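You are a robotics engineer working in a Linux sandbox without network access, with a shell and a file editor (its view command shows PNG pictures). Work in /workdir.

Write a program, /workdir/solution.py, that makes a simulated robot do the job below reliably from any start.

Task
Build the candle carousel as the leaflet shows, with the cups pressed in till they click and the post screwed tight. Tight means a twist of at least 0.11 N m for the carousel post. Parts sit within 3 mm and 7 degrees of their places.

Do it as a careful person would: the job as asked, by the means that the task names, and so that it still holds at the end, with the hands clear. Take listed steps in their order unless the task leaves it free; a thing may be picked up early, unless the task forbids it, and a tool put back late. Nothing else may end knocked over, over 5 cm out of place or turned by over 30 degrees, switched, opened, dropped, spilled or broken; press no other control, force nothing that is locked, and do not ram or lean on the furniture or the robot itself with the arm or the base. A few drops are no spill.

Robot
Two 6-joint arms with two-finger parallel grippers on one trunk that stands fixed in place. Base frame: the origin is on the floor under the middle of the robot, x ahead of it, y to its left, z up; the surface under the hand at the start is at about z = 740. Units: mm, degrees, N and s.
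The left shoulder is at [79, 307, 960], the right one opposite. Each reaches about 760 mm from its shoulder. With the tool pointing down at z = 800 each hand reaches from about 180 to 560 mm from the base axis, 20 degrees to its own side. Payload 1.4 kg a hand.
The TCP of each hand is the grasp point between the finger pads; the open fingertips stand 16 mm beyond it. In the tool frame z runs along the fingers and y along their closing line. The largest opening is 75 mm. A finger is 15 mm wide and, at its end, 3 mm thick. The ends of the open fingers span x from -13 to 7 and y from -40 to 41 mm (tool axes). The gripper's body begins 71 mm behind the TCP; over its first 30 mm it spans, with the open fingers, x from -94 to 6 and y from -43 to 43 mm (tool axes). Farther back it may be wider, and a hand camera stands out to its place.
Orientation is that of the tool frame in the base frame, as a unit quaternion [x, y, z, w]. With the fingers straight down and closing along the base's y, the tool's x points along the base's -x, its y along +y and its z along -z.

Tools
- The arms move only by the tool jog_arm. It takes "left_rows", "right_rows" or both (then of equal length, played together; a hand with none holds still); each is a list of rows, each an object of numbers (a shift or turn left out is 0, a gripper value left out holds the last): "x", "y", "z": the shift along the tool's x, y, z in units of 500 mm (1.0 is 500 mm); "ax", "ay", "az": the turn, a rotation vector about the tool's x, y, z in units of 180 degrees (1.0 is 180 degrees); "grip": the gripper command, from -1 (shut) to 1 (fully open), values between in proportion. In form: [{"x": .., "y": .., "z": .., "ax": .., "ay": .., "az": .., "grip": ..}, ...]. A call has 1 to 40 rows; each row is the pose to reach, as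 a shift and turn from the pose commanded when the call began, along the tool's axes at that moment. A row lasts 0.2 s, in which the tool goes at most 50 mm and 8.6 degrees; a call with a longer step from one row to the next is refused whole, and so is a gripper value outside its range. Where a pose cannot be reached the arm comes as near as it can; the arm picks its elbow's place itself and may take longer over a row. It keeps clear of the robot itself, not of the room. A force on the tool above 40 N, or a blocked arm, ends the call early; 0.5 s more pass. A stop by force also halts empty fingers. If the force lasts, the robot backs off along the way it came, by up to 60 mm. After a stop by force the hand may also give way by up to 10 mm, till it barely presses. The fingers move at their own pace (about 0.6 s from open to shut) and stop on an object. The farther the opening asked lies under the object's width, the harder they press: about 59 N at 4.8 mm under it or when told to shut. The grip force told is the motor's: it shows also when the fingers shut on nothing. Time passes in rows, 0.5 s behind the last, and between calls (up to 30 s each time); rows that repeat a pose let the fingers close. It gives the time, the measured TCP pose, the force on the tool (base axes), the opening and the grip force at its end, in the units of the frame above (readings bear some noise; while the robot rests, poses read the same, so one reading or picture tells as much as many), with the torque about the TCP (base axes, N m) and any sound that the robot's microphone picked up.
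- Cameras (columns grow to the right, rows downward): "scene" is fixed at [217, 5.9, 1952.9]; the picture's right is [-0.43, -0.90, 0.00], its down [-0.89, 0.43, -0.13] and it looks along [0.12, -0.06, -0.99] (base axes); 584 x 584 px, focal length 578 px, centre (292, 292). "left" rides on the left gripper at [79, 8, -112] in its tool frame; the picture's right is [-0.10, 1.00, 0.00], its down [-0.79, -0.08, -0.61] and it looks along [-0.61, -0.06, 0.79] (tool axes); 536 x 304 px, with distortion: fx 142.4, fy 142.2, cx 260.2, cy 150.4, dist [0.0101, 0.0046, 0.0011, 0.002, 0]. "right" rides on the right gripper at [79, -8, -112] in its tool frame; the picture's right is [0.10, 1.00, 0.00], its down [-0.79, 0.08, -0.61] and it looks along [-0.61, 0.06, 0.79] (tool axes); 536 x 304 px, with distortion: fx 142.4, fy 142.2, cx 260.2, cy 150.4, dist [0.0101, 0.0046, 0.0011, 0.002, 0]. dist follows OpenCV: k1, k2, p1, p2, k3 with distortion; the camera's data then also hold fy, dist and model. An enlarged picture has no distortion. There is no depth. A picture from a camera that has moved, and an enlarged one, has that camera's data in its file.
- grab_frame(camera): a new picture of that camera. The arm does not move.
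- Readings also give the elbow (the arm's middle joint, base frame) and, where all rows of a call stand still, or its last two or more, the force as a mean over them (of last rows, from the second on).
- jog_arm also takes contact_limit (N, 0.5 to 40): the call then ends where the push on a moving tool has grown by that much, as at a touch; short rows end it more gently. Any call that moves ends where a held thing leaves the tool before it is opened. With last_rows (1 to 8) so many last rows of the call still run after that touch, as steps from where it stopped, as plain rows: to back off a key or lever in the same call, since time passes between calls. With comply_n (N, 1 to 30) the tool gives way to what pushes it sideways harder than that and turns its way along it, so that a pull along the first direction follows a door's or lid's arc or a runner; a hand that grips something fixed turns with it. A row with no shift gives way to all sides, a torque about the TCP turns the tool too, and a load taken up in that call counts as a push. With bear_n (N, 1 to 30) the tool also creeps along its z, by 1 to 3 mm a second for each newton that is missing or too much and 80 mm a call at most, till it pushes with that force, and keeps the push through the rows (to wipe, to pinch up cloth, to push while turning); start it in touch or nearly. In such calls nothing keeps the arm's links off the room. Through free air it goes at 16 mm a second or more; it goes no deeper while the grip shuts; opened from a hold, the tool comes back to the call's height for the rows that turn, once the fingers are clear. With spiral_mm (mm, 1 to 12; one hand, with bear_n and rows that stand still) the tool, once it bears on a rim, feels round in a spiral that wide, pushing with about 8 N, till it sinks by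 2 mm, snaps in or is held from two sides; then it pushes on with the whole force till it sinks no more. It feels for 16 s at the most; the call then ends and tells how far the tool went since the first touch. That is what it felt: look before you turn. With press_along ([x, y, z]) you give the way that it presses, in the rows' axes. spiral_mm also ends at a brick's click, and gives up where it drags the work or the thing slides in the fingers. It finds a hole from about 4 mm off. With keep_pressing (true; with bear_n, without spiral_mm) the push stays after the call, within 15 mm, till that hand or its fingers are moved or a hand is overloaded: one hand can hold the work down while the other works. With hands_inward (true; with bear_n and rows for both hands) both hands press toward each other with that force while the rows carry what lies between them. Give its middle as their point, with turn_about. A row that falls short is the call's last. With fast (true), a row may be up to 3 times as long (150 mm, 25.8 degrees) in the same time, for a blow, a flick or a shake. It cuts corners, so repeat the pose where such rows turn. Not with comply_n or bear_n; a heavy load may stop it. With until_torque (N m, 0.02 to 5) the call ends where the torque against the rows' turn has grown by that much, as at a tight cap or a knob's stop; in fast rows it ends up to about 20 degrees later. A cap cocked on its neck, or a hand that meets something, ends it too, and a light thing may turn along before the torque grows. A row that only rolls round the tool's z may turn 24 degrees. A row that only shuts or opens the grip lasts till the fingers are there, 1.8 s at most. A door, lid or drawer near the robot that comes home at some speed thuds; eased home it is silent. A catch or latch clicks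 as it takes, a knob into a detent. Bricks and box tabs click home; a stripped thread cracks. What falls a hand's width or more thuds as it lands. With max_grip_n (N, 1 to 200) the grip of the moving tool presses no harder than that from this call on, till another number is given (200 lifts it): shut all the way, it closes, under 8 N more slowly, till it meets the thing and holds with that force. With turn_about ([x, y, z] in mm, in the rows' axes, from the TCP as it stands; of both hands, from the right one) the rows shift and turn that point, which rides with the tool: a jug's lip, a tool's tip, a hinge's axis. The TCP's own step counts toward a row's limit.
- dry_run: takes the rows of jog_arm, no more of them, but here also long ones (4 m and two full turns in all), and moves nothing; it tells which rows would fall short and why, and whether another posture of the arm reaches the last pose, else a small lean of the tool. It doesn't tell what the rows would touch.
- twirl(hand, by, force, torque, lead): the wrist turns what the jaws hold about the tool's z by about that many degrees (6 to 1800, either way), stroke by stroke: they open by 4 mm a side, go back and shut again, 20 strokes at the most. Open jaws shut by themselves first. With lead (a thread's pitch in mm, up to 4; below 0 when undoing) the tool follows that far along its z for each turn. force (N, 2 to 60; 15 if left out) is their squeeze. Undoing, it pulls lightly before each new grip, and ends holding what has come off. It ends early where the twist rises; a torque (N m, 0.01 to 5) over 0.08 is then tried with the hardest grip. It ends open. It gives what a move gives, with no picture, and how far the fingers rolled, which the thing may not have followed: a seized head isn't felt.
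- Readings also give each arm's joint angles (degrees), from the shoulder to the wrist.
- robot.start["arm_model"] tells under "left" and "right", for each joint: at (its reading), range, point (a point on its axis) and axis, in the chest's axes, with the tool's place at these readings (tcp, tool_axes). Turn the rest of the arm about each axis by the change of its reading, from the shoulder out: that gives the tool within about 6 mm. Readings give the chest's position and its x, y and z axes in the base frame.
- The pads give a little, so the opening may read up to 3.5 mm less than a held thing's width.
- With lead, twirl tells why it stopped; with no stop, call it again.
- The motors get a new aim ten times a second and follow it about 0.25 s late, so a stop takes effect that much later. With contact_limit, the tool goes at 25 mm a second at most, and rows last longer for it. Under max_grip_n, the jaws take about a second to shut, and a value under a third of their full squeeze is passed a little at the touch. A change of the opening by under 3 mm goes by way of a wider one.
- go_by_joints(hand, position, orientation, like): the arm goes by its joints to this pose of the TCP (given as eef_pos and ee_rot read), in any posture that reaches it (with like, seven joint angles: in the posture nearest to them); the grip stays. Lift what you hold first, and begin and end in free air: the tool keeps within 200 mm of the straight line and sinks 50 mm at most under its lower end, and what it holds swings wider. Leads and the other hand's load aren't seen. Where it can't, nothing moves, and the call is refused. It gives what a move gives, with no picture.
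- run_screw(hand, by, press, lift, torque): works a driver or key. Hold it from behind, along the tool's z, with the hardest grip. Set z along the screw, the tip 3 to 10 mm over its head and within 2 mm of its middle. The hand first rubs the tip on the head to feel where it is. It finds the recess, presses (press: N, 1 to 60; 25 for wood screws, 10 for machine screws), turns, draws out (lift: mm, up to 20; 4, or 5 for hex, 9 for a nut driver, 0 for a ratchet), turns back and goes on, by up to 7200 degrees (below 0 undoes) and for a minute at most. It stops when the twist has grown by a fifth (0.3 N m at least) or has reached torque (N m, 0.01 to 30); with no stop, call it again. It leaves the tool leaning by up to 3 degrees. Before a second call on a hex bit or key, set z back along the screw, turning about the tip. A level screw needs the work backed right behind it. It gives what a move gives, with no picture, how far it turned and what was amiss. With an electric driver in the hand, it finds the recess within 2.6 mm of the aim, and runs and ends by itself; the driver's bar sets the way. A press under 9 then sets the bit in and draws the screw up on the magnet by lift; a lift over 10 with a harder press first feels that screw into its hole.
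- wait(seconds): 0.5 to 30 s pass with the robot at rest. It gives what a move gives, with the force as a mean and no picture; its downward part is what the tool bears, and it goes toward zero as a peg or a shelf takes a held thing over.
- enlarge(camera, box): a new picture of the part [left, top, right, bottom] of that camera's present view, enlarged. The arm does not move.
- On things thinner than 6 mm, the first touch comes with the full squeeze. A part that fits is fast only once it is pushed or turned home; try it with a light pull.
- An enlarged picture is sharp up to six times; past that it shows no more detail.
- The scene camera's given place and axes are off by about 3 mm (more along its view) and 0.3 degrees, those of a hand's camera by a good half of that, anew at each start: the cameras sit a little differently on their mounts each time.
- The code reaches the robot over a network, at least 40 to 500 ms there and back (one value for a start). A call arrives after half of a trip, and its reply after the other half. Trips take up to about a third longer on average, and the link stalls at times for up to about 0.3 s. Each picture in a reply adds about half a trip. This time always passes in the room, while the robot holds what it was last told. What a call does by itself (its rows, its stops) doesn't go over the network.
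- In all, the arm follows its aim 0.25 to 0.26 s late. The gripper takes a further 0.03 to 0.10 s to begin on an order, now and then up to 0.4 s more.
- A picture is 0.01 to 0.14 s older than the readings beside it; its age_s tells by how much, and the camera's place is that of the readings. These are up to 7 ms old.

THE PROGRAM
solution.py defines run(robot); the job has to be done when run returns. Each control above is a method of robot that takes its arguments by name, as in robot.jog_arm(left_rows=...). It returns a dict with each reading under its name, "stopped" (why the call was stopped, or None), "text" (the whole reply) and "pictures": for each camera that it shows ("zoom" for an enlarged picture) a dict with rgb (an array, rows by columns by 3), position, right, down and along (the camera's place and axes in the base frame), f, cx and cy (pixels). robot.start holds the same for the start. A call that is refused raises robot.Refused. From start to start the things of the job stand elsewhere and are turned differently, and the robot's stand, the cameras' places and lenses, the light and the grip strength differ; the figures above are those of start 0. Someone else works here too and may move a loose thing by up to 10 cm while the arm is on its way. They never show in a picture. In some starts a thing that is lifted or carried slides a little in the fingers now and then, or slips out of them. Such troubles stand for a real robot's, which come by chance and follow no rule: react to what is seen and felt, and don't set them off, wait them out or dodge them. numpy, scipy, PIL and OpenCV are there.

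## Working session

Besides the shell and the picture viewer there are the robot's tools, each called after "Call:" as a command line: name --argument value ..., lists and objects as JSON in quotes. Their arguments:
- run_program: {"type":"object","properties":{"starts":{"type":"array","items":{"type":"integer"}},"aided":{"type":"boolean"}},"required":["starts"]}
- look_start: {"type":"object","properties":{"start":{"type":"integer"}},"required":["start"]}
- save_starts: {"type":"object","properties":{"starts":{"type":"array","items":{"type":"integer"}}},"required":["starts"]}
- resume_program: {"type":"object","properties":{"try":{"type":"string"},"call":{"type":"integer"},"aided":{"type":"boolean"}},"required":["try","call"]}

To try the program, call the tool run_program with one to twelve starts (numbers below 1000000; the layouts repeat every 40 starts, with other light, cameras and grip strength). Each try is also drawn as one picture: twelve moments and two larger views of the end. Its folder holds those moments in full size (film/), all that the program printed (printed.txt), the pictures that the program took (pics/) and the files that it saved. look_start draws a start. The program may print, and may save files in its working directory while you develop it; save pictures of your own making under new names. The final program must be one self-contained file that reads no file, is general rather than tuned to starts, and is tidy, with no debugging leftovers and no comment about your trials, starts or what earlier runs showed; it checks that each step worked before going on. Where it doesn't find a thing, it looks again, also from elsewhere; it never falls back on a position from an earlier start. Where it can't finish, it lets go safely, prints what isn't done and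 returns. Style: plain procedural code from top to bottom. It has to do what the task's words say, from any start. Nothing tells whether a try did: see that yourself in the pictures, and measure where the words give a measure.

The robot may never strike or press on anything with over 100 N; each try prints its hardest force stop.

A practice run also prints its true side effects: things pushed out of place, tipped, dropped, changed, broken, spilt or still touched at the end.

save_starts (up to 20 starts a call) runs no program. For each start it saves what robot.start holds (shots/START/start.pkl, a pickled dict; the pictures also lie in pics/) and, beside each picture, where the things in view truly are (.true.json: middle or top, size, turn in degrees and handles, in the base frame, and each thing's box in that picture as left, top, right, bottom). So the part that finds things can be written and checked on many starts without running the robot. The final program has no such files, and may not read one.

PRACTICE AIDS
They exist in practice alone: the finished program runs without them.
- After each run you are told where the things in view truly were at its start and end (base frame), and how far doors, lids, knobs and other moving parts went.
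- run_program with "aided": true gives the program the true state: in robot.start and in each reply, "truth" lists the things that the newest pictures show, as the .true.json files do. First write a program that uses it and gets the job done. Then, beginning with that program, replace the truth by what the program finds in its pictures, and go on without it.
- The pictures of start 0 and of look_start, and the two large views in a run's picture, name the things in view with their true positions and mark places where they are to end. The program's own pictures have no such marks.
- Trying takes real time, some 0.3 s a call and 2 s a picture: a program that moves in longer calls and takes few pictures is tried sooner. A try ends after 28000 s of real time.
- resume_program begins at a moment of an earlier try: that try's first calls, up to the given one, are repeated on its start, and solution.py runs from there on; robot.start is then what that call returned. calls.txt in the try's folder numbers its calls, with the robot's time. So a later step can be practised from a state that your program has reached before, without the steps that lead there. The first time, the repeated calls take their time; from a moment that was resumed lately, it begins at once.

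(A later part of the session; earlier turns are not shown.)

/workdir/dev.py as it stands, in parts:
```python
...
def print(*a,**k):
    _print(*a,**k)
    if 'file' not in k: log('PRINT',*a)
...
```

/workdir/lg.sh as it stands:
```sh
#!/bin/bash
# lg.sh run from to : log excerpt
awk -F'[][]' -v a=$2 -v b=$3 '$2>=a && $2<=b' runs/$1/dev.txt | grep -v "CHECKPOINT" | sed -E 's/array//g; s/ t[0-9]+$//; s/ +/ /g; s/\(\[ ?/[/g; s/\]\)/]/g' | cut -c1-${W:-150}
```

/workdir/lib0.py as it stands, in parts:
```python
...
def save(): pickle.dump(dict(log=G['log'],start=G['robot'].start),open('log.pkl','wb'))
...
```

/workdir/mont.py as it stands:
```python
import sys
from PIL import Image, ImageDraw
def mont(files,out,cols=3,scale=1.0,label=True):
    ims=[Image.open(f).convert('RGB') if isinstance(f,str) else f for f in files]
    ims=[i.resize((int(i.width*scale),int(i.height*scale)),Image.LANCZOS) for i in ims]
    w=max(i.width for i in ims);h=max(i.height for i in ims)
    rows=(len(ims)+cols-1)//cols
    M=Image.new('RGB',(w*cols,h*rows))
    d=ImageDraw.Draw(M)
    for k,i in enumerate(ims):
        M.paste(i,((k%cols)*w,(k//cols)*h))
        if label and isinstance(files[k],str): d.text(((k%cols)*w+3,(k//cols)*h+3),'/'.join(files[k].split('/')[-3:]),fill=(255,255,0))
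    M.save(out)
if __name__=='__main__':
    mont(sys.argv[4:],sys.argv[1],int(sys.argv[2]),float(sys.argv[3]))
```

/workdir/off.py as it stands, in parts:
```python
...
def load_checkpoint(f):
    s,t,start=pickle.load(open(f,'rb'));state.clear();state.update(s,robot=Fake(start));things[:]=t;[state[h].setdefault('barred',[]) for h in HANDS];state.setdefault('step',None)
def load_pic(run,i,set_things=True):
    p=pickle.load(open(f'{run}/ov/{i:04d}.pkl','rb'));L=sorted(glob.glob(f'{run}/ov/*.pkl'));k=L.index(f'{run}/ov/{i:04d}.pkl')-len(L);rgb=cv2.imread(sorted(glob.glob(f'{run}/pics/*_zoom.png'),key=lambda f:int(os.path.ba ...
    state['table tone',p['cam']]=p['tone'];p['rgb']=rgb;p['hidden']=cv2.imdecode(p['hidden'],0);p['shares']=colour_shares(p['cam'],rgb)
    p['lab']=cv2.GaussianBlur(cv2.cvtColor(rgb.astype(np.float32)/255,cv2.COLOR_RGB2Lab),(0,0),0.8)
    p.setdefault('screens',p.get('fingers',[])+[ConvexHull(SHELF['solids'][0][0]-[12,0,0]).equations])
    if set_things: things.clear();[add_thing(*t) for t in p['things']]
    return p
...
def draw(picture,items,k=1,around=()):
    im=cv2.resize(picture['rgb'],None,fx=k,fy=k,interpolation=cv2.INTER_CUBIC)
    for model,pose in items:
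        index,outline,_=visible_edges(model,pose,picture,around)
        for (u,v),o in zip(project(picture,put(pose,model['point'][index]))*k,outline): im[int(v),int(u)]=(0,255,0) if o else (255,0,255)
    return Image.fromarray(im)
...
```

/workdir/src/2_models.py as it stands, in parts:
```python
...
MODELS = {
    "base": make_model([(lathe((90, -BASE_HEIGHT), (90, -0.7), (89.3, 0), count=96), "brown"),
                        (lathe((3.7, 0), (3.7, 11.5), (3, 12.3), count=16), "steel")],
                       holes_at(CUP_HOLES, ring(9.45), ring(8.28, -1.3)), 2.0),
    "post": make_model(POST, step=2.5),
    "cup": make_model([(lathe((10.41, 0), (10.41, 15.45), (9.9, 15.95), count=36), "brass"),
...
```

```bash
cd /workdir && W=170 ./lg.sh 042_start28 810 845 | grep -v "TEXT" | cut -c1-170
```

```text
[810] height by readings -0.7
[810] pushed vane 4.0 gap 5.0 height -0.7 clicks False [0.4, 1.2, 2.6]
[814] see hub q 0.72 at [378.3 43.2 942.5] [125. -0.1 0.1] d [-0. -0.4 -0.2] rot 2.3
[815] see vane q 0.97 at [365.3 13.3 942.8] [-114.5 4.8 -1.1] d [ 0.8 -0.3 0. ] rot 1.2
[815] sits vane q 0.97 [0.6 0.82 0.32] tilt 4.8
[817] recognise vane pic 817 [ 611. -435. 747.] q 0.95 ([607.8, -438.1, 748.6], [-136., -4., -75.])
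[817] plan vane right 17 pick 35 onward 105 finish inf best pick 33 best finish 28 turn 0 tilts 38 112
[820] see vane q 0.89 at [ 629.3 -413. 742.2] [-136.1 -6.3 -70.3] d [ 2.3 -0.8 -2.6] rot 5.1
[824] see vane q 0.93 at [ 627.5 -413.1 744.5] [-136. -4.4 -75.4] d [-1.9 -0.1 2.3] rot 5.4
[830] load vane q 0.95 first 0.95 change [ 1.2 0.1 -5.4 -0.2 4.4 -3.3] w 14.6
[830] seat costs [inf]
[830] table cost 93.0 [ 247.89 -104.31 760.1 ] 0.0 125.0
[830] TROUBLE no free way for the right arm 
[831] seat costs [inf]
[831] table cost 93.0 [ 247.89 -104.31 760.1 ] 0.0 125.0
[831] route 300 7
[834] load vane q 0.99 first 0.99 change [ 0.6 0.1 -0.8 -0.6 0.4 0.7] w 14.6
[842] recognise vane pic 842 [279. -99. 762.] q 0.92 ([279.2, -113.6, 748. ], [-13., -4., -76.])
[842] plan vane left 58 pick 20 onward 50 finish 50 best pick 15 best finish 28 turn -15.0 tilts 22 55
[845] see hub q 0.75 at [375.4 44.8 939.4] [125.9 -0.4 -0.2] d [-2.9 1.6 -3. ] rot 1.0
```

```bash
cd /workdir && W=170 ./lg.sh 042_start27 839 910 | grep -v TEXT | cut -c1-150 | awk '!/recognise/ || $0 ~ /q (0\.[6-9]|1\.)/ || $0 !~ /^\[(839|875|903)\]/' | head -50; W=170 ./lg.sh 042_start27 0 69 | grep -E "recognise vane |offsets" | cut -c1-170 | awk '/offsets/ || $0 ~ /q (0\.[6-9]|1\.)/' | head -40
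```

```text
[839] recognise vane pic 833 [615. 61. 755.] q 0.70 ([613. , 17.3, 768. ], [139., -28., -40.])
[839] recognise vane pic 839 [ 938. -258. 755.] q 0.63 ([1082.8, -289.5, 753.5], [-174., 13., 10.])
[839] recognise vane pic 832 [ 424. -293. 755.] q 0.71 ([410.3, -322.9, 752.6], [111., -6., 96.])
[839] recognise vane pic 839 [ 871. -333. 755.] q 0.68 ([848.8, -330. , 748.1], [69., -6., -79.])
[841] recognise vane pic 841 [ 410. -323. 753.] q 0.24 ([406.5, -327.5, 750.2], [-91., 7., 143.])
[843] recognise vane pic 843 [ 410. -323. 753.] q 0.29 ([397.9, -342.6, 795.5], [76., 0., -0.])
[843] TROUBLE a vane was not found 
[846] recognise vane pic 846 [ 410. -323. 753.] q 0.30 ([399.4, -320.2, 754.9], [91., 12., -70.])
[848] recognise vane pic 848 [ 410. -323. 753.] q 0.37 ([398.9, -332.9, 760.4], [-179., 0., 146.])
[850] recognise vane pic 850 [ 410. -323. 753.] q 0.58 ([379.9, -417.7, 753.1], [-175., -1., 96.])
[852] recognise vane pic 852 [ 410. -323. 753.] q 0.41 ([398.2, -403.5, 754.4], [92., 15., -67.])
[874] recognise vane pic 859 [920. 357. 755.] q 0.43 ([937.1, 366.4, 771.2], [-161., 1., 1.])
[874] recognise vane pic 864 [725. 240. 755.] q 0.40 ([772.3, 261.9, 756.6], [-144., 15., 144.])
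[874] recognise vane pic 871 [ 898. -351. 755.] q 0.23 ([940.9, -354.1, 750.8], [116., -1., -75.])
[874] recognise vane pic 863 [699. 177. 755.] q 0.31 ([702.6, 199.5, 751.9], [113., -11., 91.])
[874] recognise vane pic 868 [ 868. -361. 755.] q 0.29 ([952.1, -389.8, 751.9], [82., -4., -77.])
[874] recognise vane pic 860 [859. 530. 755.] q 0.26 ([811.5, 508.5, 771.5], [-69., 0., 0.])
[874] recognise vane pic 870 [ 866. -521. 755.] q 0.29 ([835. , -526.9, 750.9], [72., -5., -79.])
[874] recognise vane pic 868 [ 613. -156. 755.] q 0.34 ([628. , -128.3, 755.1], [106., 3., -72.])
[874] recognise vane pic 874 [ 622. -146. 755.] q 0.45 ([639.9, -108.4, 756.1], [-154., -2., 91.])
[874] recognise vane pic 871 [ 620. -182. 755.] q 0.45 ([600.4, -169.1, 755.5], [-70., 8., 12.])
[874] recognise vane pic 859 [624. 173. 755.] q 0.41 ([674.1, 195.3, 749.9], [-168., 10., 10.])
[874] recognise vane pic 874 [ 848. -266. 755.] q 0.49 ([852.9, -279.1, 748.8], [75., -7., -80.])
[874] recognise vane pic 870 [ 627. -213. 755.] q 0.46 ([660.9, -208.6, 752.5], [166., -2., -76.])
[874] recognise vane pic 860 [628. 203. 755.] q 0.77 ([662.1, 196.1, 752.6], [-167., 12., 8.])
[874] recognise vane pic 859 [232. 566. 755.] q 0.63 ([254.3, 555.2, 768.4], [-180., -20., -35.])
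[874] recognise vane pic 867 [ 811. -567. 755.] q 0.85 ([827.9, -580.3, 749.4], [67., -4., -80.])
[874] recognise vane pic 855 [606. 189. 755.] q 0.95 ([648.1, 190.1, 749.6], [-161., 7., 140.])
[874] recognise vane pic 860 [439. 560. 755.] q 0.62 ([450. , 572.5, 749.9], [164., -5., -77.])
[874] recognise vane pic 859 [439. 561. 755.] q 0.68 ([452.4, 572.4, 749.8], [163., -5., -77.])
[874] recognise vane pic 873 [ 634. -149. 755.] q 0.70 ([665.1, -92. , 747.1], [-147., 11., 12.])
[874] recognise vane pic 855 [150. 561. 755.] q 0.40 ([169. , 579.3, 748. ], [163., -6., -78.])
[874] recognise vane pic 873 [633. 69. 755.] q 0.35 ([598.2, 19.9, 754.3], [-78., -11., 88.])
[874] recognise vane pic 873 [ 635. -118. 755.] q 0.72 ([674.2, -56.6, 749.1], [-107., 7., 146.])
[874] recognise vane pic 873 [679. 279. 755.] q 0.58 ([622. , 175.1, 759.8], [-85., -21., -35.])
[877] recognise vane pic 877 [648. 190. 750.] q 0.32 ([663.8, 164.8, 748. ], [161., 11., 143.])
[879] recognise vane pic 879 [648. 190. 750.] q 0.51 ([688.5, 166.1, 742.9], [134., 17., 13.])
[879] TROUBLE a vane was not found 
[882] recognise vane pic 882 [648. 190. 750.] q 0.39 ([652.2, 164.7, 746.5], [-179., -5., -78.])
[884] recognise vane pic 884 [648. 190. 750.] q 0.34 ([655.6, 201.5, 771.8], [-169., 1., 1.])
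[886] recognise vane pic 886 [648. 190. 750.] q 0.00 
[888] recognise vane pic 888 [648. 190. 750.] q 0.00 
[907] recognise vane pic 903 [ 592. -760. 755.] q 0.17 ([563.7, -775.2, 753.1], [97., 10., 145.])
[907] recognise vane pic 900 [ 365. -697. 755.] q 0.19 ([397. , -670.4, 766.5], [4., -15., -36.])
[907] recognise vane pic 896 [624. -30. 755.] q 0.36 ([666.5, -47.7, 768.2], [-28., -27., -41.])
[907] recognise vane pic 906 [ 679. -200. 755.] q 0.41 ([647.2, -211.9, 761.8], [158., 12., -63.])
[907] recognise vane pic 893 [594. -1. 755.] q 0.56 ([607. , -19.5, 748.2], [62., -1., -76.])
[907] recognise vane pic 897 [1017. 238. 755.] q 0.30 ([954. , 273.6, 755.3], [-52., 13., -69.])
[907] recognise vane pic 896 [889. 247. 755.] q 0.22 ([976.5, 199.3, 748.3], [111., -4., -77.])
[907] recognise vane pic 897 [618. 189. 755.] q 0.40 ([679.1, 199.8, 748. ], [-167., 10., 13.])
[14] offsets [0. 0. 0. 0. 0. 0.] [0. 0. 0.] [ 0. 0.65 1.14 4.42 2.07 -0.45] [ 0. -0. 1.2] [377.77 -50.5 ] 63.8
[16] offsets [0. 0. 0. 0. 0. 0.] [0. 0. 0.] [ 0. 0.69 0.89 4.88 1.81 -1.75] [0. 0. 0.2] [375.27 -52.4 ] 65.1
[18] offsets [0. 0. 0. 0. 0. 0.] [0. 0. 0.] [-0. 0.48 1.05 4.91 1.88 -1.7 ] [ 0. 0. -0.7] [375.25 -52.97] 65.1
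[21] offsets [ 1.05 0.28 0.81 1.29 0.49 -0.47] [-2.9 0.3 -0.8] [-0.87 0.63 0.89 4.9 1.9 -1.67] [ 2.9 -0.3 -0.3] [382.47 -57.64] 64.2
[23] offsets [ 0.79 0.06 1.19 1.25 0.32 -1.26] [-2.8 -1.1 -0.7] [-1.03 0.81 0.73 4.91 1.89 -1.49] [2.8 1.1 0.1] [383.3 -56.65] 63.8
[31] offsets [ 0.63 0.15 0.98 1.44 0.28 -1.48] [-2.7 -1.5 -1.1] [-1.1 0.86 0.69 4.91 1.89 -1.42] [2.7 1.5 0.2] [383.56 -56.54] 63.7
[33] offsets [ 0.29 -0.16 1.17 1.56 -0. -2.11] [-2.3 -2.4 -2. ] [-1.22 0.96 0.59 4.92 1.89 -1.29] [2.3 2.4 0.5] [383.9 -56.06] 63.4
[36] offsets [ 0.17 -0.15 1.17 1.55 0.01 -2.07] [-2.5 -3.4 -2. ] [-1.47 0.59 0.94 4.79 1.81 -1.69] [ 2.5 3.4 -0.4] [384.49 -56.39] 63.6
[56] recognise vane rack pic 52 [ 396. -373. 765.] q 0.88 ([398.7, -363.6, 749.7], [89., -1., 1.])
[56] recognise vane rack pic 53 [ 398. -298. 765.] q 0.90 ([401.6, -364. , 746.9], [89., 1., -9.])
[56] recognise vane rack pic 49 [ 387. -436. 765.] q 0.88 ([393. , -359.9, 753. ], [90., -2., 0.])
[56] recognise vane rack pic 50 [ 391. -275. 765.] q 0.88 ([394.1, -361.4, 750.3], [88., 2., -0.])
[56] recognise vane rack pic 42 [ 392. -214. 765.] q 0.68 ([388.6, -364. , 751.8], [88., 2., -1.])
[56] recognise vane pic 56 [ 496. -234. 755.] q 0.95 ([468.4, -238.7, 779.2], [-2., -1., -2.])
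[56] recognise vane pic 56 [ 570. -277. 755.] q 1.00 ([556.7, -287.5, 772. ], [34., -7., -77.])
[56] recognise vane pic 49 [ 223. -430. 755.] q 0.92 ([237.7, -432.7, 750.5], [152., -6., -75.])
[56] recognise vane pic 52 [ 352. -572. 755.] q 0.83 ([367.2, -576.9, 747.7], [154., -4., -75.])
[56] recognise vane pic 53 [ 455. -237. 755.] q 0.86 ([433.2, -239.6, 769.2], [-1., 3., -1.])
[56] recognise vane pic 49 [ 300. -485. 755.] q 0.94 ([314.7, -488.6, 748.1], [152., -5., -75.])
[56] recognise vane pic 52 [ 609. -192. 755.] q 0.70 ([588.1, -177.8, 771.1], [-74., -0., 0.])
[56] recognise vane pic 53 [ 526. -276. 755.] q 0.91 ([521.6, -287.1, 748.8], [34., -3., -74.])
[56] recognise vane pic 56 [720. 280. 755.] q 0.61 ([701.7, 232.8, 749.9], [-151., -1., -73.])
[56] recognise vane pic 52 [ 451. -463. 755.] q 0.98 ([459.9, -453.9, 746.3], [-136., -4., -75.])
[56] recognise vane pic 52 [ 324. -495. 755.] q 0.87 ([318.6, -492.5, 744.7], [152., -3., -75.])
[56] recognise vane pic 53 [ 598. -190. 755.] q 0.71 ([603.7, -210.4, 767.1], [177., -20., -35.])
[56] recognise vane pic 43 [605. 181. 755.] q 0.86 ([622.8, 167.2, 745.8], [72., -5., -78.])
[56] recognise vane pic 55 [ 517. -456. 755.] q 0.94 ([499. , -456.4, 764.6], [-137., -1., -73.])
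[56] recognise vane pic 42 [602. 180. 755.] q 0.72 ([612.7, 172.1, 751.2], [68., 7., 146.])
[58] offsets [ 0.1 -0.15 1.17 1.55 0.01 -2.07] [-2.3 -3.4 -2. ] [-1.42 0.53 1.03 4.63 1.9 -1.73] [ 2.3 3.4 -0.2] [355.32 -85.96] 63.3
[60] offsets [ 0.25 -0.14 1.18 1.54 0.01 -2.05] [-2.8 -4.2 -1.9] [-1.56 0.51 -1.75 7.45 1.89 -1.86] [ 2.8 4.2 -11.8] [383.71 -57.73] 63.5
[62] offsets [ 0.3 -0.15 1.17 1.55 0.01 -2.07] [-2.7 -3.6 -2. ] [-1.49 0.55 -1.72 7.35 1.87 -1.69] [ 2.7 3.6 -11.4] [383.45 -57.35] 63.5
[65] offsets [ 0.22 0.05 1.29 1.25 -0.12 -2.1 ] [-2.7 -3.1 -0.5] [-1.54 0.55 -1.72 7.35 1.87 -1.7 ] [ 2.7 3.1 -11.4] [383.56 -58.05] 63.4
[67] offsets [ 0.31 -0.02 0.61 2.08 -0.1 -1.66] [-2.4 -2.8 -3.5] [-1.25 0.55 -1.72 7.35 1.87 -1.71] [ 2.4 2.8 -11.4] [382.05 -56.76] 63.7
[69] offsets [ 0.31 0.03 0.37 2.34 -0.15 -1.54] [-2.3 -2.7 -3.9] [-1.16 0.55 -1.72 7.35 1.87 -1.71] [ 2.3 2.7 -11.4] [381.54 -56.34] 63.8
```

```bash
cd /workdir && python - <<'E'
import pickle,numpy as np,glob
np.set_printoptions(precision=1,suppress=True,linewidth=150)
for i in range(12,70):
    try: p=pickle.load(open(f'runs/042_start27/ov/{i:04d}.pkl','rb'))
    except: continue
    if p['cam']=='right': print(i,p['joints'],p['eye'][:3,3],p['eye'][:3,2].round(2)*100)
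E
sed -n 50,62p runs/042_start27/calls.txt; W=170 ./lg.sh 042_start27 50 70 | grep -E "costs|recognise base|STOP|TEXT" | cut -c1-200; sed -n 1,94p src/3_vision.py
```

```text
12 [32.  23.9 65.6 82.3 90.7  2.1] [ 288.7 -163.9 1120.2] [ 59.  40. -70.]
14 [40.6 32.7 58.6 75.  90.2  0.9] [ 306.6  -99.1 1084. ] [ 56.  54. -62.]
16 [ 49.6  31.1  63.8  82.5 103.4 -77.6] [ 412.4  -91.1 1126.1] [-28.  25. -93.]
18 [ 51.8  24.4  64.6  82.6 101.9  82.8] [ 196.    43.2 1102.4] [ 71. -34. -62.]
28 [39.6 27.6 56.2 81.1 88.7  2.9] [ 286.8 -129.4 1128. ] [ 54.  48. -69.]
36 [ 10.2 -26.4 121.4  51.7  60.1 -41.8] [ 225.  -329.2 1046.3] [ 45.  86. -25.]
49 [ 9.3  8.5 94.5 80.7 88.3  4.2] [ 230.6 -278.  1113.8] [ 46.   9. -88.]
50 [ 9.3  8.5 94.5 80.7 88.3  4.2] [ 230.6 -278.  1113.8] [ 46.   9. -88.]
52 [ 5.4 24.  69.2 78.2 88.   2.8] [ 321.9 -285.8 1107.7] [ 64.   9. -76.]
53 [ 5.4 23.9 69.2 78.1 88.   2.8] [ 321.9 -285.8 1107.7] [ 64.   9. -76.]
55 [ 4.9 46.6 34.  74.6 88.4  3. ] [ 432.3 -281.8 1072.7] [ 83.   9. -56.]
56 [ 4.9 46.7 34.5 74.8 88.4  2.9] [ 431.6 -281.9 1070.9] [ 82.   9. -57.]
58 [ 48.1   5.2 122.6  16.6 104.5  30.7] [204.2 -95.8 936.3] [ 90.  29. -33.]
60 [14.9 38.8 92.9 53.4 62.6 67.2] [ 357.8 -100.9  978.5] [ 15. -11. -98.]
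62 [  20.1   36.    77.7   73.8   52.2 -110.8] [ 497.4 -212.2  932.1] [-63.  74. -25.]
50 100.0 s enlarge
51 102.1 s jog_arm
52 102.2 s enlarge
53 102.4 s enlarge
54 104.7 s jog_arm
55 104.8 s enlarge
56 104.9 s enlarge
57 127.2 s jog_arm
58 127.3 s enlarge
59 132.1 s jog_arm
60 132.2 s enlarge
61 140.5 s jog_arm
62 140.6 s enlarge
[58] recognise base pic 58 [384. -56. 756.] q 0.87 ([354.8, -86.5, 731.4], [63., 5., 1.])
[58] costs [142. 166. 167. 164. 166. 164. 165. 164. 101.]
[60] recognise base pic 60 [355. -86. 756.] q 0.83 ([377. , -59.4, 754.9], [153., -0., -0.])
[60] costs [146. 170. 170. 168. 169. 167. 169. 168. 153. 170.]
[62] recognise base pic 62 [384. -58. 756.] q 0.87 ([382.7, -55.4, 756.4], [64., -0., -0.])
[62] costs [148. 172. 172. 169. 171. 169. 171. 169. 204. 172. 171.]
[65] recognise base pic 65 [383. -57. 756.] q 0.84 ([382.7, -59.1, 757.9], [153., 0., -0.])
[65] costs [150. 174. 173. 171. 172. 170. 171. 172. 169. 174. 174. 174.]
[67] recognise base pic 67 [384. -58. 756.] q 0.84 ([379.6, -54.7, 755.2], [63., 1., -0.])
[67] costs [157. 181. 181. 178. 180. 178. 179. 177. 174. 180. 179. 181. 176.]
[69] recognise base pic 69 [382. -57. 756.] q 0.86 ([381.9, -55.7, 754.9], [64., -0., -0.])
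[69] costs [159. 183. 182. 180. 182. 180. 181. 179. 177. 182. 180. 182. 180. 183.]


# ---------------------------------------------------------------- pictures

# Log red/green, log blue/green and log brightness, each against the table's.
COLOURS = {"table": (0.0, 0.0, -0.1), "dark": (0.19, -0.2, -0.6), "white": (0.21, -0.27, 0.35),
           "wood": (0.34, -0.5, 0.3), "brown": (0.44, -0.44, -0.15), "brass": (0.43, -1.05, -0.1),
           "red": (1.05, -0.12, -0.3)}
GREY = np.array([0.18, -0.19])
GRIPPER_BODY = [slab((-94, 6), (-62, 62), (-101, -55)), lathe((32, -160), (32, -101)) - [44, 0, 0]]


def colour_shares(camera, rgb):
    """For each pixel, how likely it is to show each of the colours."""
    log = np.log(cv2.GaussianBlur(rgb.astype(np.float32), (0, 0), 0.8) + 6)
    tone = np.dstack([log[..., 0] - log[..., 1], log[..., 2] - log[..., 1], log.mean(2)])
    blue = tone[..., 1] - tone[..., 0] > 0.22
    if blue.mean() > 0.1 or ("table tone", camera) not in state:
        state["table tone", camera] = np.median(tone[blue], 0)
    tone -= state["table tone", camera]
    likelihood = {"steel": 0.0}
    for colour, (red, blue, light) in COLOURS.items():
        way = np.array([red, blue]) - GREY
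        strength = norm(way)
        way /= strength
        spread = 0.03 + 0.2 * strength, 0.025 + 0.06 * strength, 0.45
        a, b = tone[..., 0] - red, tone[..., 1] - blue
        distance = ((a * way[0] + b * way[1]) / spread[0]) ** 2 + ((b * way[0] - a * way[1]) / spread[1]) ** 2
        distance += ((tone[..., 2] - light) / spread[2]) ** 2
        likelihood[colour] = (1 + distance / 8) ** -5.5 / np.prod(spread)
    total = sum(likelihood.values())
    shares = {colour: (value / total).astype(np.float32) for colour, value in likelihood.items()}
    shares["steel"] = shares["dark"] + shares["white"]
    return shares


def camera_pose(raw):
    axes = Rotation.from_matrix(np.column_stack([raw["right"], raw["down"], raw["along"]]))
    return pose_of(axes.as_matrix(), raw["position"])


def project(picture, points):
    seen = put(inv(picture["eye"]), points)
    return seen[..., :2] / np.maximum(seen[..., 2:], 5.0) * picture["f"] + picture["centre"]


def on_level(picture, pixel, height):
    """Where the ray through a pixel meets a level plane."""
    ray = picture["eye"][:3, :3] @ np.r_[(pixel - picture["centre"]) / picture["f"], 1]
    return picture["eye"][:3, 3] + ray * (height - picture["eye"][2, 3]) / min(ray[2], -0.02)


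def pixel_size(picture, point):
    return max(put(inv(picture["eye"]), [point])[0, 2], 20.0) / picture["f"]


def fill(canvas, pixels, value):
    outline = cv2.convexHull(np.round(np.clip(pixels - 0.5, -4000, 4000) * 8).astype(np.int32))
    cv2.fillConvexPoly(canvas, outline, value, cv2.LINE_8, 3)


def develop(camera, raw):
    """Prepare an enlarged picture: the camera's true pose, the colours and what the robot hides."""
    picture = dict(eye=camera_pose(raw), f=raw["f"], centre=np.array([raw["cx"], raw["cy"]]), screens=[],
                   shares=colour_shares(camera, raw["rgb"]), hidden=np.zeros(raw["rgb"].shape[:2], np.uint8),
                   lab=cv2.GaussianBlur(cv2.cvtColor(raw["rgb"].astype(np.float32) / 255, cv2.COLOR_RGB2Lab),
                                        (0, 0), 0.8))
    if camera in HANDS:
        arm = state[camera]
        picture["joints"] = joints_for(camera, shift(*arm["root"]) @ picture["eye"] @ inv(arm["told mount"]))
        picture["tool"] = tool_at(camera, picture["joints"] + arm["offsets"])
        picture["eye"] = picture["tool"] @ arm["mount"]
        for corners in [solid[0] for solid in finger_solids(opening_of(camera))] + GRIPPER_BODY:
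            corners = put(picture["tool"], corners)
            picture["screens"].append(ConvexHull(corners).equations)
            fill(picture["hidden"], project(picture, corners), 1)
    shelf = SHELF["point"][SHELF["solid"] == 0] - [SHELF_MARGIN, 0, 0]
    picture["screens"].append(ConvexHull(shelf).equations)
    shelf = shelf[put(inv(picture["eye"]), shelf)[:, 2] > 20]
    if len(shelf):
        fill(picture["hidden"], project(picture, shelf), 1)
    return picture


def snap(camera, points, margin=8.0):
    """An enlarged picture that takes in the given points."""
    native = state["robot"].start["pictures"][camera]
    eye = tool_of(camera) @ state[camera]["mount"] if camera in HANDS else camera_pose(native)
    view = dict(eye=eye, f=native["f"], centre=np.array([native["cx"], native["cy"]]))
    size = np.array(native["rgb"].shape[1::-1], float)
    pixels = np.clip(project(view, points), 0, size)
    half = np.ptp(pixels, axis=0) / 2 + margin / pixel_size(view, np.mean(points, 0))
    half = size / 2 * np.clip(np.max(2 * half / size), 1 / 6, 0.8)
    middle = np.clip((pixels.min(0) + pixels.max(0)) / 2, half, size - half)
```

```bash
cd /workdir; sed -n 90,139p src/1_geometry.py
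```

```text
# ---------------------------------------------------------------- kinematics

JOINT_LOW = np.array([-148.0, -88, 2, -88, 2, -118])
JOINT_HIGH = np.array([173.0, 118, 175, 88, 178, 118])
UPPER_ARM, FOREARM, ELBOW_OFFSET, WRIST = 264.0, 245.0, 60.0, 74.0
FLANGE = shift(166.3, 0, -44) @ turn(Y, 90)


def arm_root(hand):
    return shift(60, 300 * SIDE[hand], 960) @ shift(*state[hand]["root"])


def links(hand, joints):
    """The frames of upper arm, forearm, wrist and tool."""
    s = SIDE[hand]
    q = np.moveaxis(np.asarray(joints, float), -1, 0)
    upper = arm_root(hand) @ turn(Z, -s * q[0]) @ shift(20) @ turn(Y, q[1])
    fore = upper @ shift(z=UPPER_ARM) @ turn(Y, q[2] - 90)
    wrist = fore @ shift(FOREARM, 0, ELBOW_OFFSET) @ turn(Y, q[3])
    tool = wrist @ shift(WRIST) @ turn(Z, s * (q[4] - 90)) @ turn(X, -s * q[5]) @ FLANGE
    return upper, fore, wrist, tool


def pointing(azimuth, lean):
    """The tool turned this way about the vertical, its fingers leaning forward from straight down."""
    return turn(Z, azimuth) @ turn(Y, 180 - lean)


def tool_at(hand, joints):
    return links(hand, joints)[3]


def joints_for(hand, tool):
    """Joint angles for tool poses; NaN where the arm is too short."""
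    s = SIDE[hand]
    centre = inv(arm_root(hand)) @ tool @ inv(FLANGE)
    bearing = np.degrees(np.arctan2(centre[..., 1, 3], centre[..., 0, 3]))
    m = turn(Z, -bearing) @ centre
    pitch = np.arctan2(-m[..., 2, 0], m[..., 0, 0])
    out = m[..., 0, 3] - 20 - WRIST * np.cos(pitch)
    up = m[..., 2, 3] + WRIST * np.sin(pitch)
    fore = np.hypot(FOREARM, ELBOW_OFFSET)
    cosine = (out ** 2 + up ** 2 - UPPER_ARM ** 2 - fore ** 2) / (2 * UPPER_ARM * fore)
    bend = np.arccos(np.where(abs(cosine) < 1, cosine, np.nan))
    shoulder = np.arctan2(out, up) - np.arctan2(fore * np.sin(bend), UPPER_ARM + fore * np.cos(bend))
    elbow = bend + np.arctan2(ELBOW_OFFSET, FOREARM)
    swing = np.arcsin(np.clip(m[..., 1, 0], -1, 1))
    roll = np.arctan2(-m[..., 1, 2], m[..., 1, 1])
    return np.degrees(np.stack([-s * np.radians(bearing), shoulder, elbow, pitch - shoulder - elbow + np.pi / 2,
                                np.pi / 2 + s * swing, -s * roll], -1))
```

```bash
cd /workdir && cat > /tmp/p27.py <<'E'
exec(open('/workdir/off.py').read())
run='runs/042_start27'
load_checkpoint(run+'/cp69.pkl')
T=[(t['kind'],t['pose']) for t in things]
ims=[]
for i in (53,55,56,58,60,62):
    p=load_pic(run,i)
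    im=draw(p,[(MODELS[k],P) for k,P in T if k in('base','hub','vane rack')]);im.save(f'/tmp/q{i}.png')
E
python /tmp/p27.py; python mont.py /tmp/m.png 3 1.0 /tmp/q5[3568].png /tmp/q6[02].png; ls runs/042_start27/pics | sed -n 30,50p; python - <<'E'
import pickle,numpy as np
np.set_printoptions(precision=1,suppress=True,linewidth=150)
for r in pickle.load(open('/workdir/runs/042_start27/moves.pkl','rb')):
    if 45<r[6]<63: print(r[0],r[6],'from',r[1],'to',r[2],'miss',r[5]-r[2])
E
```

```text
043_zoom.png
047_zoom.json
047_zoom.png
051_zoom.json
051_zoom.png
052_zoom.json
052_zoom.png
054_zoom.json
054_zoom.png
055_zoom.json
055_zoom.png
058_zoom.json
058_zoom.png
059_zoom.json
059_zoom.png
063_zoom.json
063_zoom.png
064_zoom.json
064_zoom.png
066_zoom.json
066_zoom.png
left 47 from [ 2.8 28.5 66.4 65.3 89.9  0.9] to [-21.1  -8.6  93.5  75.2  89.6  -1.1] miss [ 0.6 -0.  -0.1  0.4  0.6  0.3]
right 48 from [-21.7  -9.9  95.7  74.2  89.1  -2. ] to [ 7.5  8.9 95.6 85.5 89.7  1.8] miss [ 0.3  0.2 -0.2 -0.   0.4  0.8]
right 51 from [ 7.8  9.1 95.4 85.5 90.1  2.6] to [ 4.3 24.8 70.4 82.8 90.1  1.5] miss [-0.3 -0.2 -0.3  0.2 -0.2 -0.3]
right 54 from [ 3.9 24.6 70.1 83.  89.8  1.1] to [ 3.1 46.5 35.6 84.  90.3  1.2] miss [ 0.4  0.4 -0.9 -4.7 -0.1  0.1]
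right 57 from [ 3.4 46.9 34.6 79.3 90.2  1.3] to [ 45.1   9.4 126.3  10.5 108.4  25.2] miss [ 1.6 -3.4 -2.5 10.7 -2.1  3.8]
right 59 from [ 46.8   5.9 123.8  21.  106.4  29. ] to [13.7 40.7 91.4 59.2 64.2 65.4] miss [-0.1 -1.3  2.1 -0.9  0.4  0.2]
right 61 from [13.4 39.4 90.8 61.  64.6 65.4] to [  18.4   36.8   75.1   81.8   54.2 -112.6] miss [-0.1 -0.1  0.5 -0.3 -0.  -0.3]
```

View /tmp/m.png

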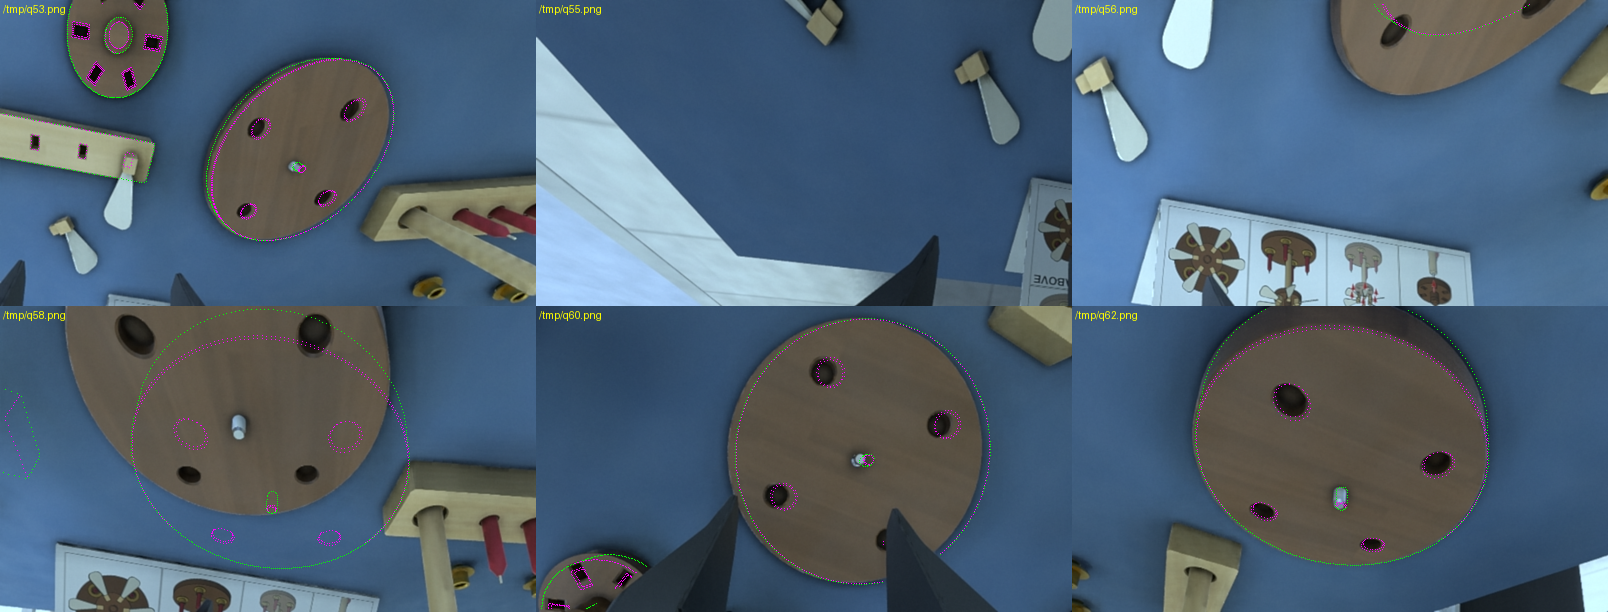

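```bash
cd /workdir && cp solution.py old/solution_042dev.py && cat > solution.py <<'E'
import numpy as np
def show(r,tag):
    print(tag,[ (k[6:],r[k]) for k in r if k.startswith('right_') and k[6:] in('joint angles','contact_force','torque','eef_pos')],r.get('stopped'))
def run(robot):
    show(robot.start,'start');print(robot.start['text'][-300:])
    for i in range(2):
        show(robot.wait(seconds=1.5),'wait')
    robot.grab_frame(camera='right');robot.grab_frame(camera='scene')
    show(robot.jog_arm(right_rows=[dict(z=-0.02)]*3),'back')
    robot.grab_frame(camera='right')
E
```

```text
(no output)
```

Call:
resume_program --try "042_start27" --call 54

```text
start 27: the program ran to its end; ended at 111 s after 6 calls; force stops 0; side effects: none; picture: runs/043_start27/film.png
truly, at the start (base frame, mm): carousel base middle [396.0, -48.0, 756.0], turned 20.0 degrees; small red candle middle [382.0, 294.0, 788.0], turned -76.0 degrees; small red candle middle [392.0, 255.0, 788.0], turned -76.0 degrees; small red candle middle [402.0, 216.0, 788.0], turned -76.0 degrees; small red candle middle [411.0, 178.0, 788.0], turned -76.0 degrees; rotor hub middle [326.0, -258.0, 762.0], turned 93.0 degrees; rotor vane middle [453.0, -225.0, 770.0], turned 0.0 degrees; rotor vane middle [543.0, -271.0, 750.0], turned 35.0 degrees; rotor vane middle [265.0, -426.0, 750.0], turned 153.0 degrees; rotor vane middle [343.0, -480.0, 750.0], turned 153.0 degrees; rotor vane middle [483.0, -439.0, 750.0], turned -135.0 degrees; rotor vane middle [393.0, -565.0, 750.0], turned 155.0 degrees; candle cup middle [346.0, 412.0, 754.0], turned 167.0 degrees; candle cup middle [230.0, 220.0, 754.0], turned -46.0 degrees; candle cup middle [504.0, 384.0,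 754.0], turned 47.0 degrees; candle cup middle [519.0, 258.0, 754.0], turned 120.0 degrees
truly, at the end (base frame, mm): carousel base middle [396.0, -48.0, 756.0], turned 20.0 degrees; small red candle middle [382.0, 294.0, 788.0], turned -76.0 degrees; small red candle middle [392.0, 255.0, 788.0], turned -76.0 degrees; small red candle middle [402.0, 216.0, 788.0], turned -76.0 degrees; small red candle middle [411.0, 178.0, 788.0], turned -76.0 degrees; rotor hub middle [326.0, -258.0, 762.0], turned 93.0 degrees; rotor vane middle [453.0, -225.0, 770.0], turned 0.0 degrees; rotor vane middle [543.0, -271.0, 750.0], turned 35.0 degrees; rotor vane middle [265.0, -426.0, 750.0], turned 153.0 degrees; rotor vane middle [343.0, -480.0, 750.0], turned 153.0 degrees; rotor vane middle [483.0, -439.0, 750.0], turned -135.0 degrees; rotor vane middle [393.0, -565.0, 750.0], turned 155.0 degrees; candle cup middle [346.0, 412.0, 754.0], turned 167.0 degrees; candle cup middle [230.0, 220.0, 754.0], turned -46.0 degrees; candle cup middle [504.0, 384.0, 754.0], turned 47.0 degrees; candle cup middle [519.0, 258.0, 754.0], turned 120.0 degrees
start [('eef_pos', [562.7, -250.3, 1008.2]), ('contact_force', [-13.4, -0.9, -6.6]), ('torque', [0.05, -0.51, -0.01]), ('joint angles', [4.9, 46.3, 0.0, 33.7, 74.5, 88.4, 3.0])] None
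_grip_width: 75.0
right_grasp_force: 0.1
right_joint angles: [4.9, 46.3, 0.0, 33.7, 74.5, 88.4, 3.0]
right_elbow: [270.1, -282.0, 1142.1]
right joints allow a turn about the tool's z of: [120.0, -120.0]
chest position: [0.0, 0.0, 960.0]
chest axes: [[1.0, 0.0, 0.0], [0.0, 1.0, 0.0], [0.0, 0.0, 1.0]]
wait [('eef_pos', [561.6, -250.1, 1003.4]), ('contact_force', [-8.7, -0.1, -6.0]), ('torque', [0.05, -0.46, 0.03]), ('joint angles', [4.9, 46.4, 0.0, 34.4, 74.4, 88.4, 3.0])] None
wait [('eef_pos', [561.8, -250.2, 1003.6]), ('contact_force', [-8.5, -0.8, -5.5]), ('torque', [0.08, -0.45, 0.02]), ('joint angles', [4.9, 46.4, 0.0, 34.4, 74.4, 88.4, 3.0])] None
back [('eef_pos', [576.1, -251.0, 1020.0]), ('contact_force', [1.7, 0.4, -2.3]), ('torque', [0.08, -0.73, -0.01]), ('joint angles', [4.7, 47.1, 0.0, 30.4, 73.3, 88.4, 2.9])] None
```

```bash
cd /workdir && ls runs/043_start27/pics runs/043_start27/film | tr '\n' ' '; cd runs/043_start27; python /workdir/mont.py /tmp/m.png 2 1.3 $(ls pics/*.png | tail -3) film/$(ls film | tail -1)
```

```text
runs/043_start27/film: 00_0s.png 01_11s.png 02_17s.png 03_34s.png 04_40s.png 05_58s.png 06_65s.png 07_82s.png 08_87s.png 09_98s.png 10_105s.png 11_111s.png  runs/043_start27/pics: 073_right.json 073_right.png 074_scene.json 074_scene.png 076_right.json 076_right.png 
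```

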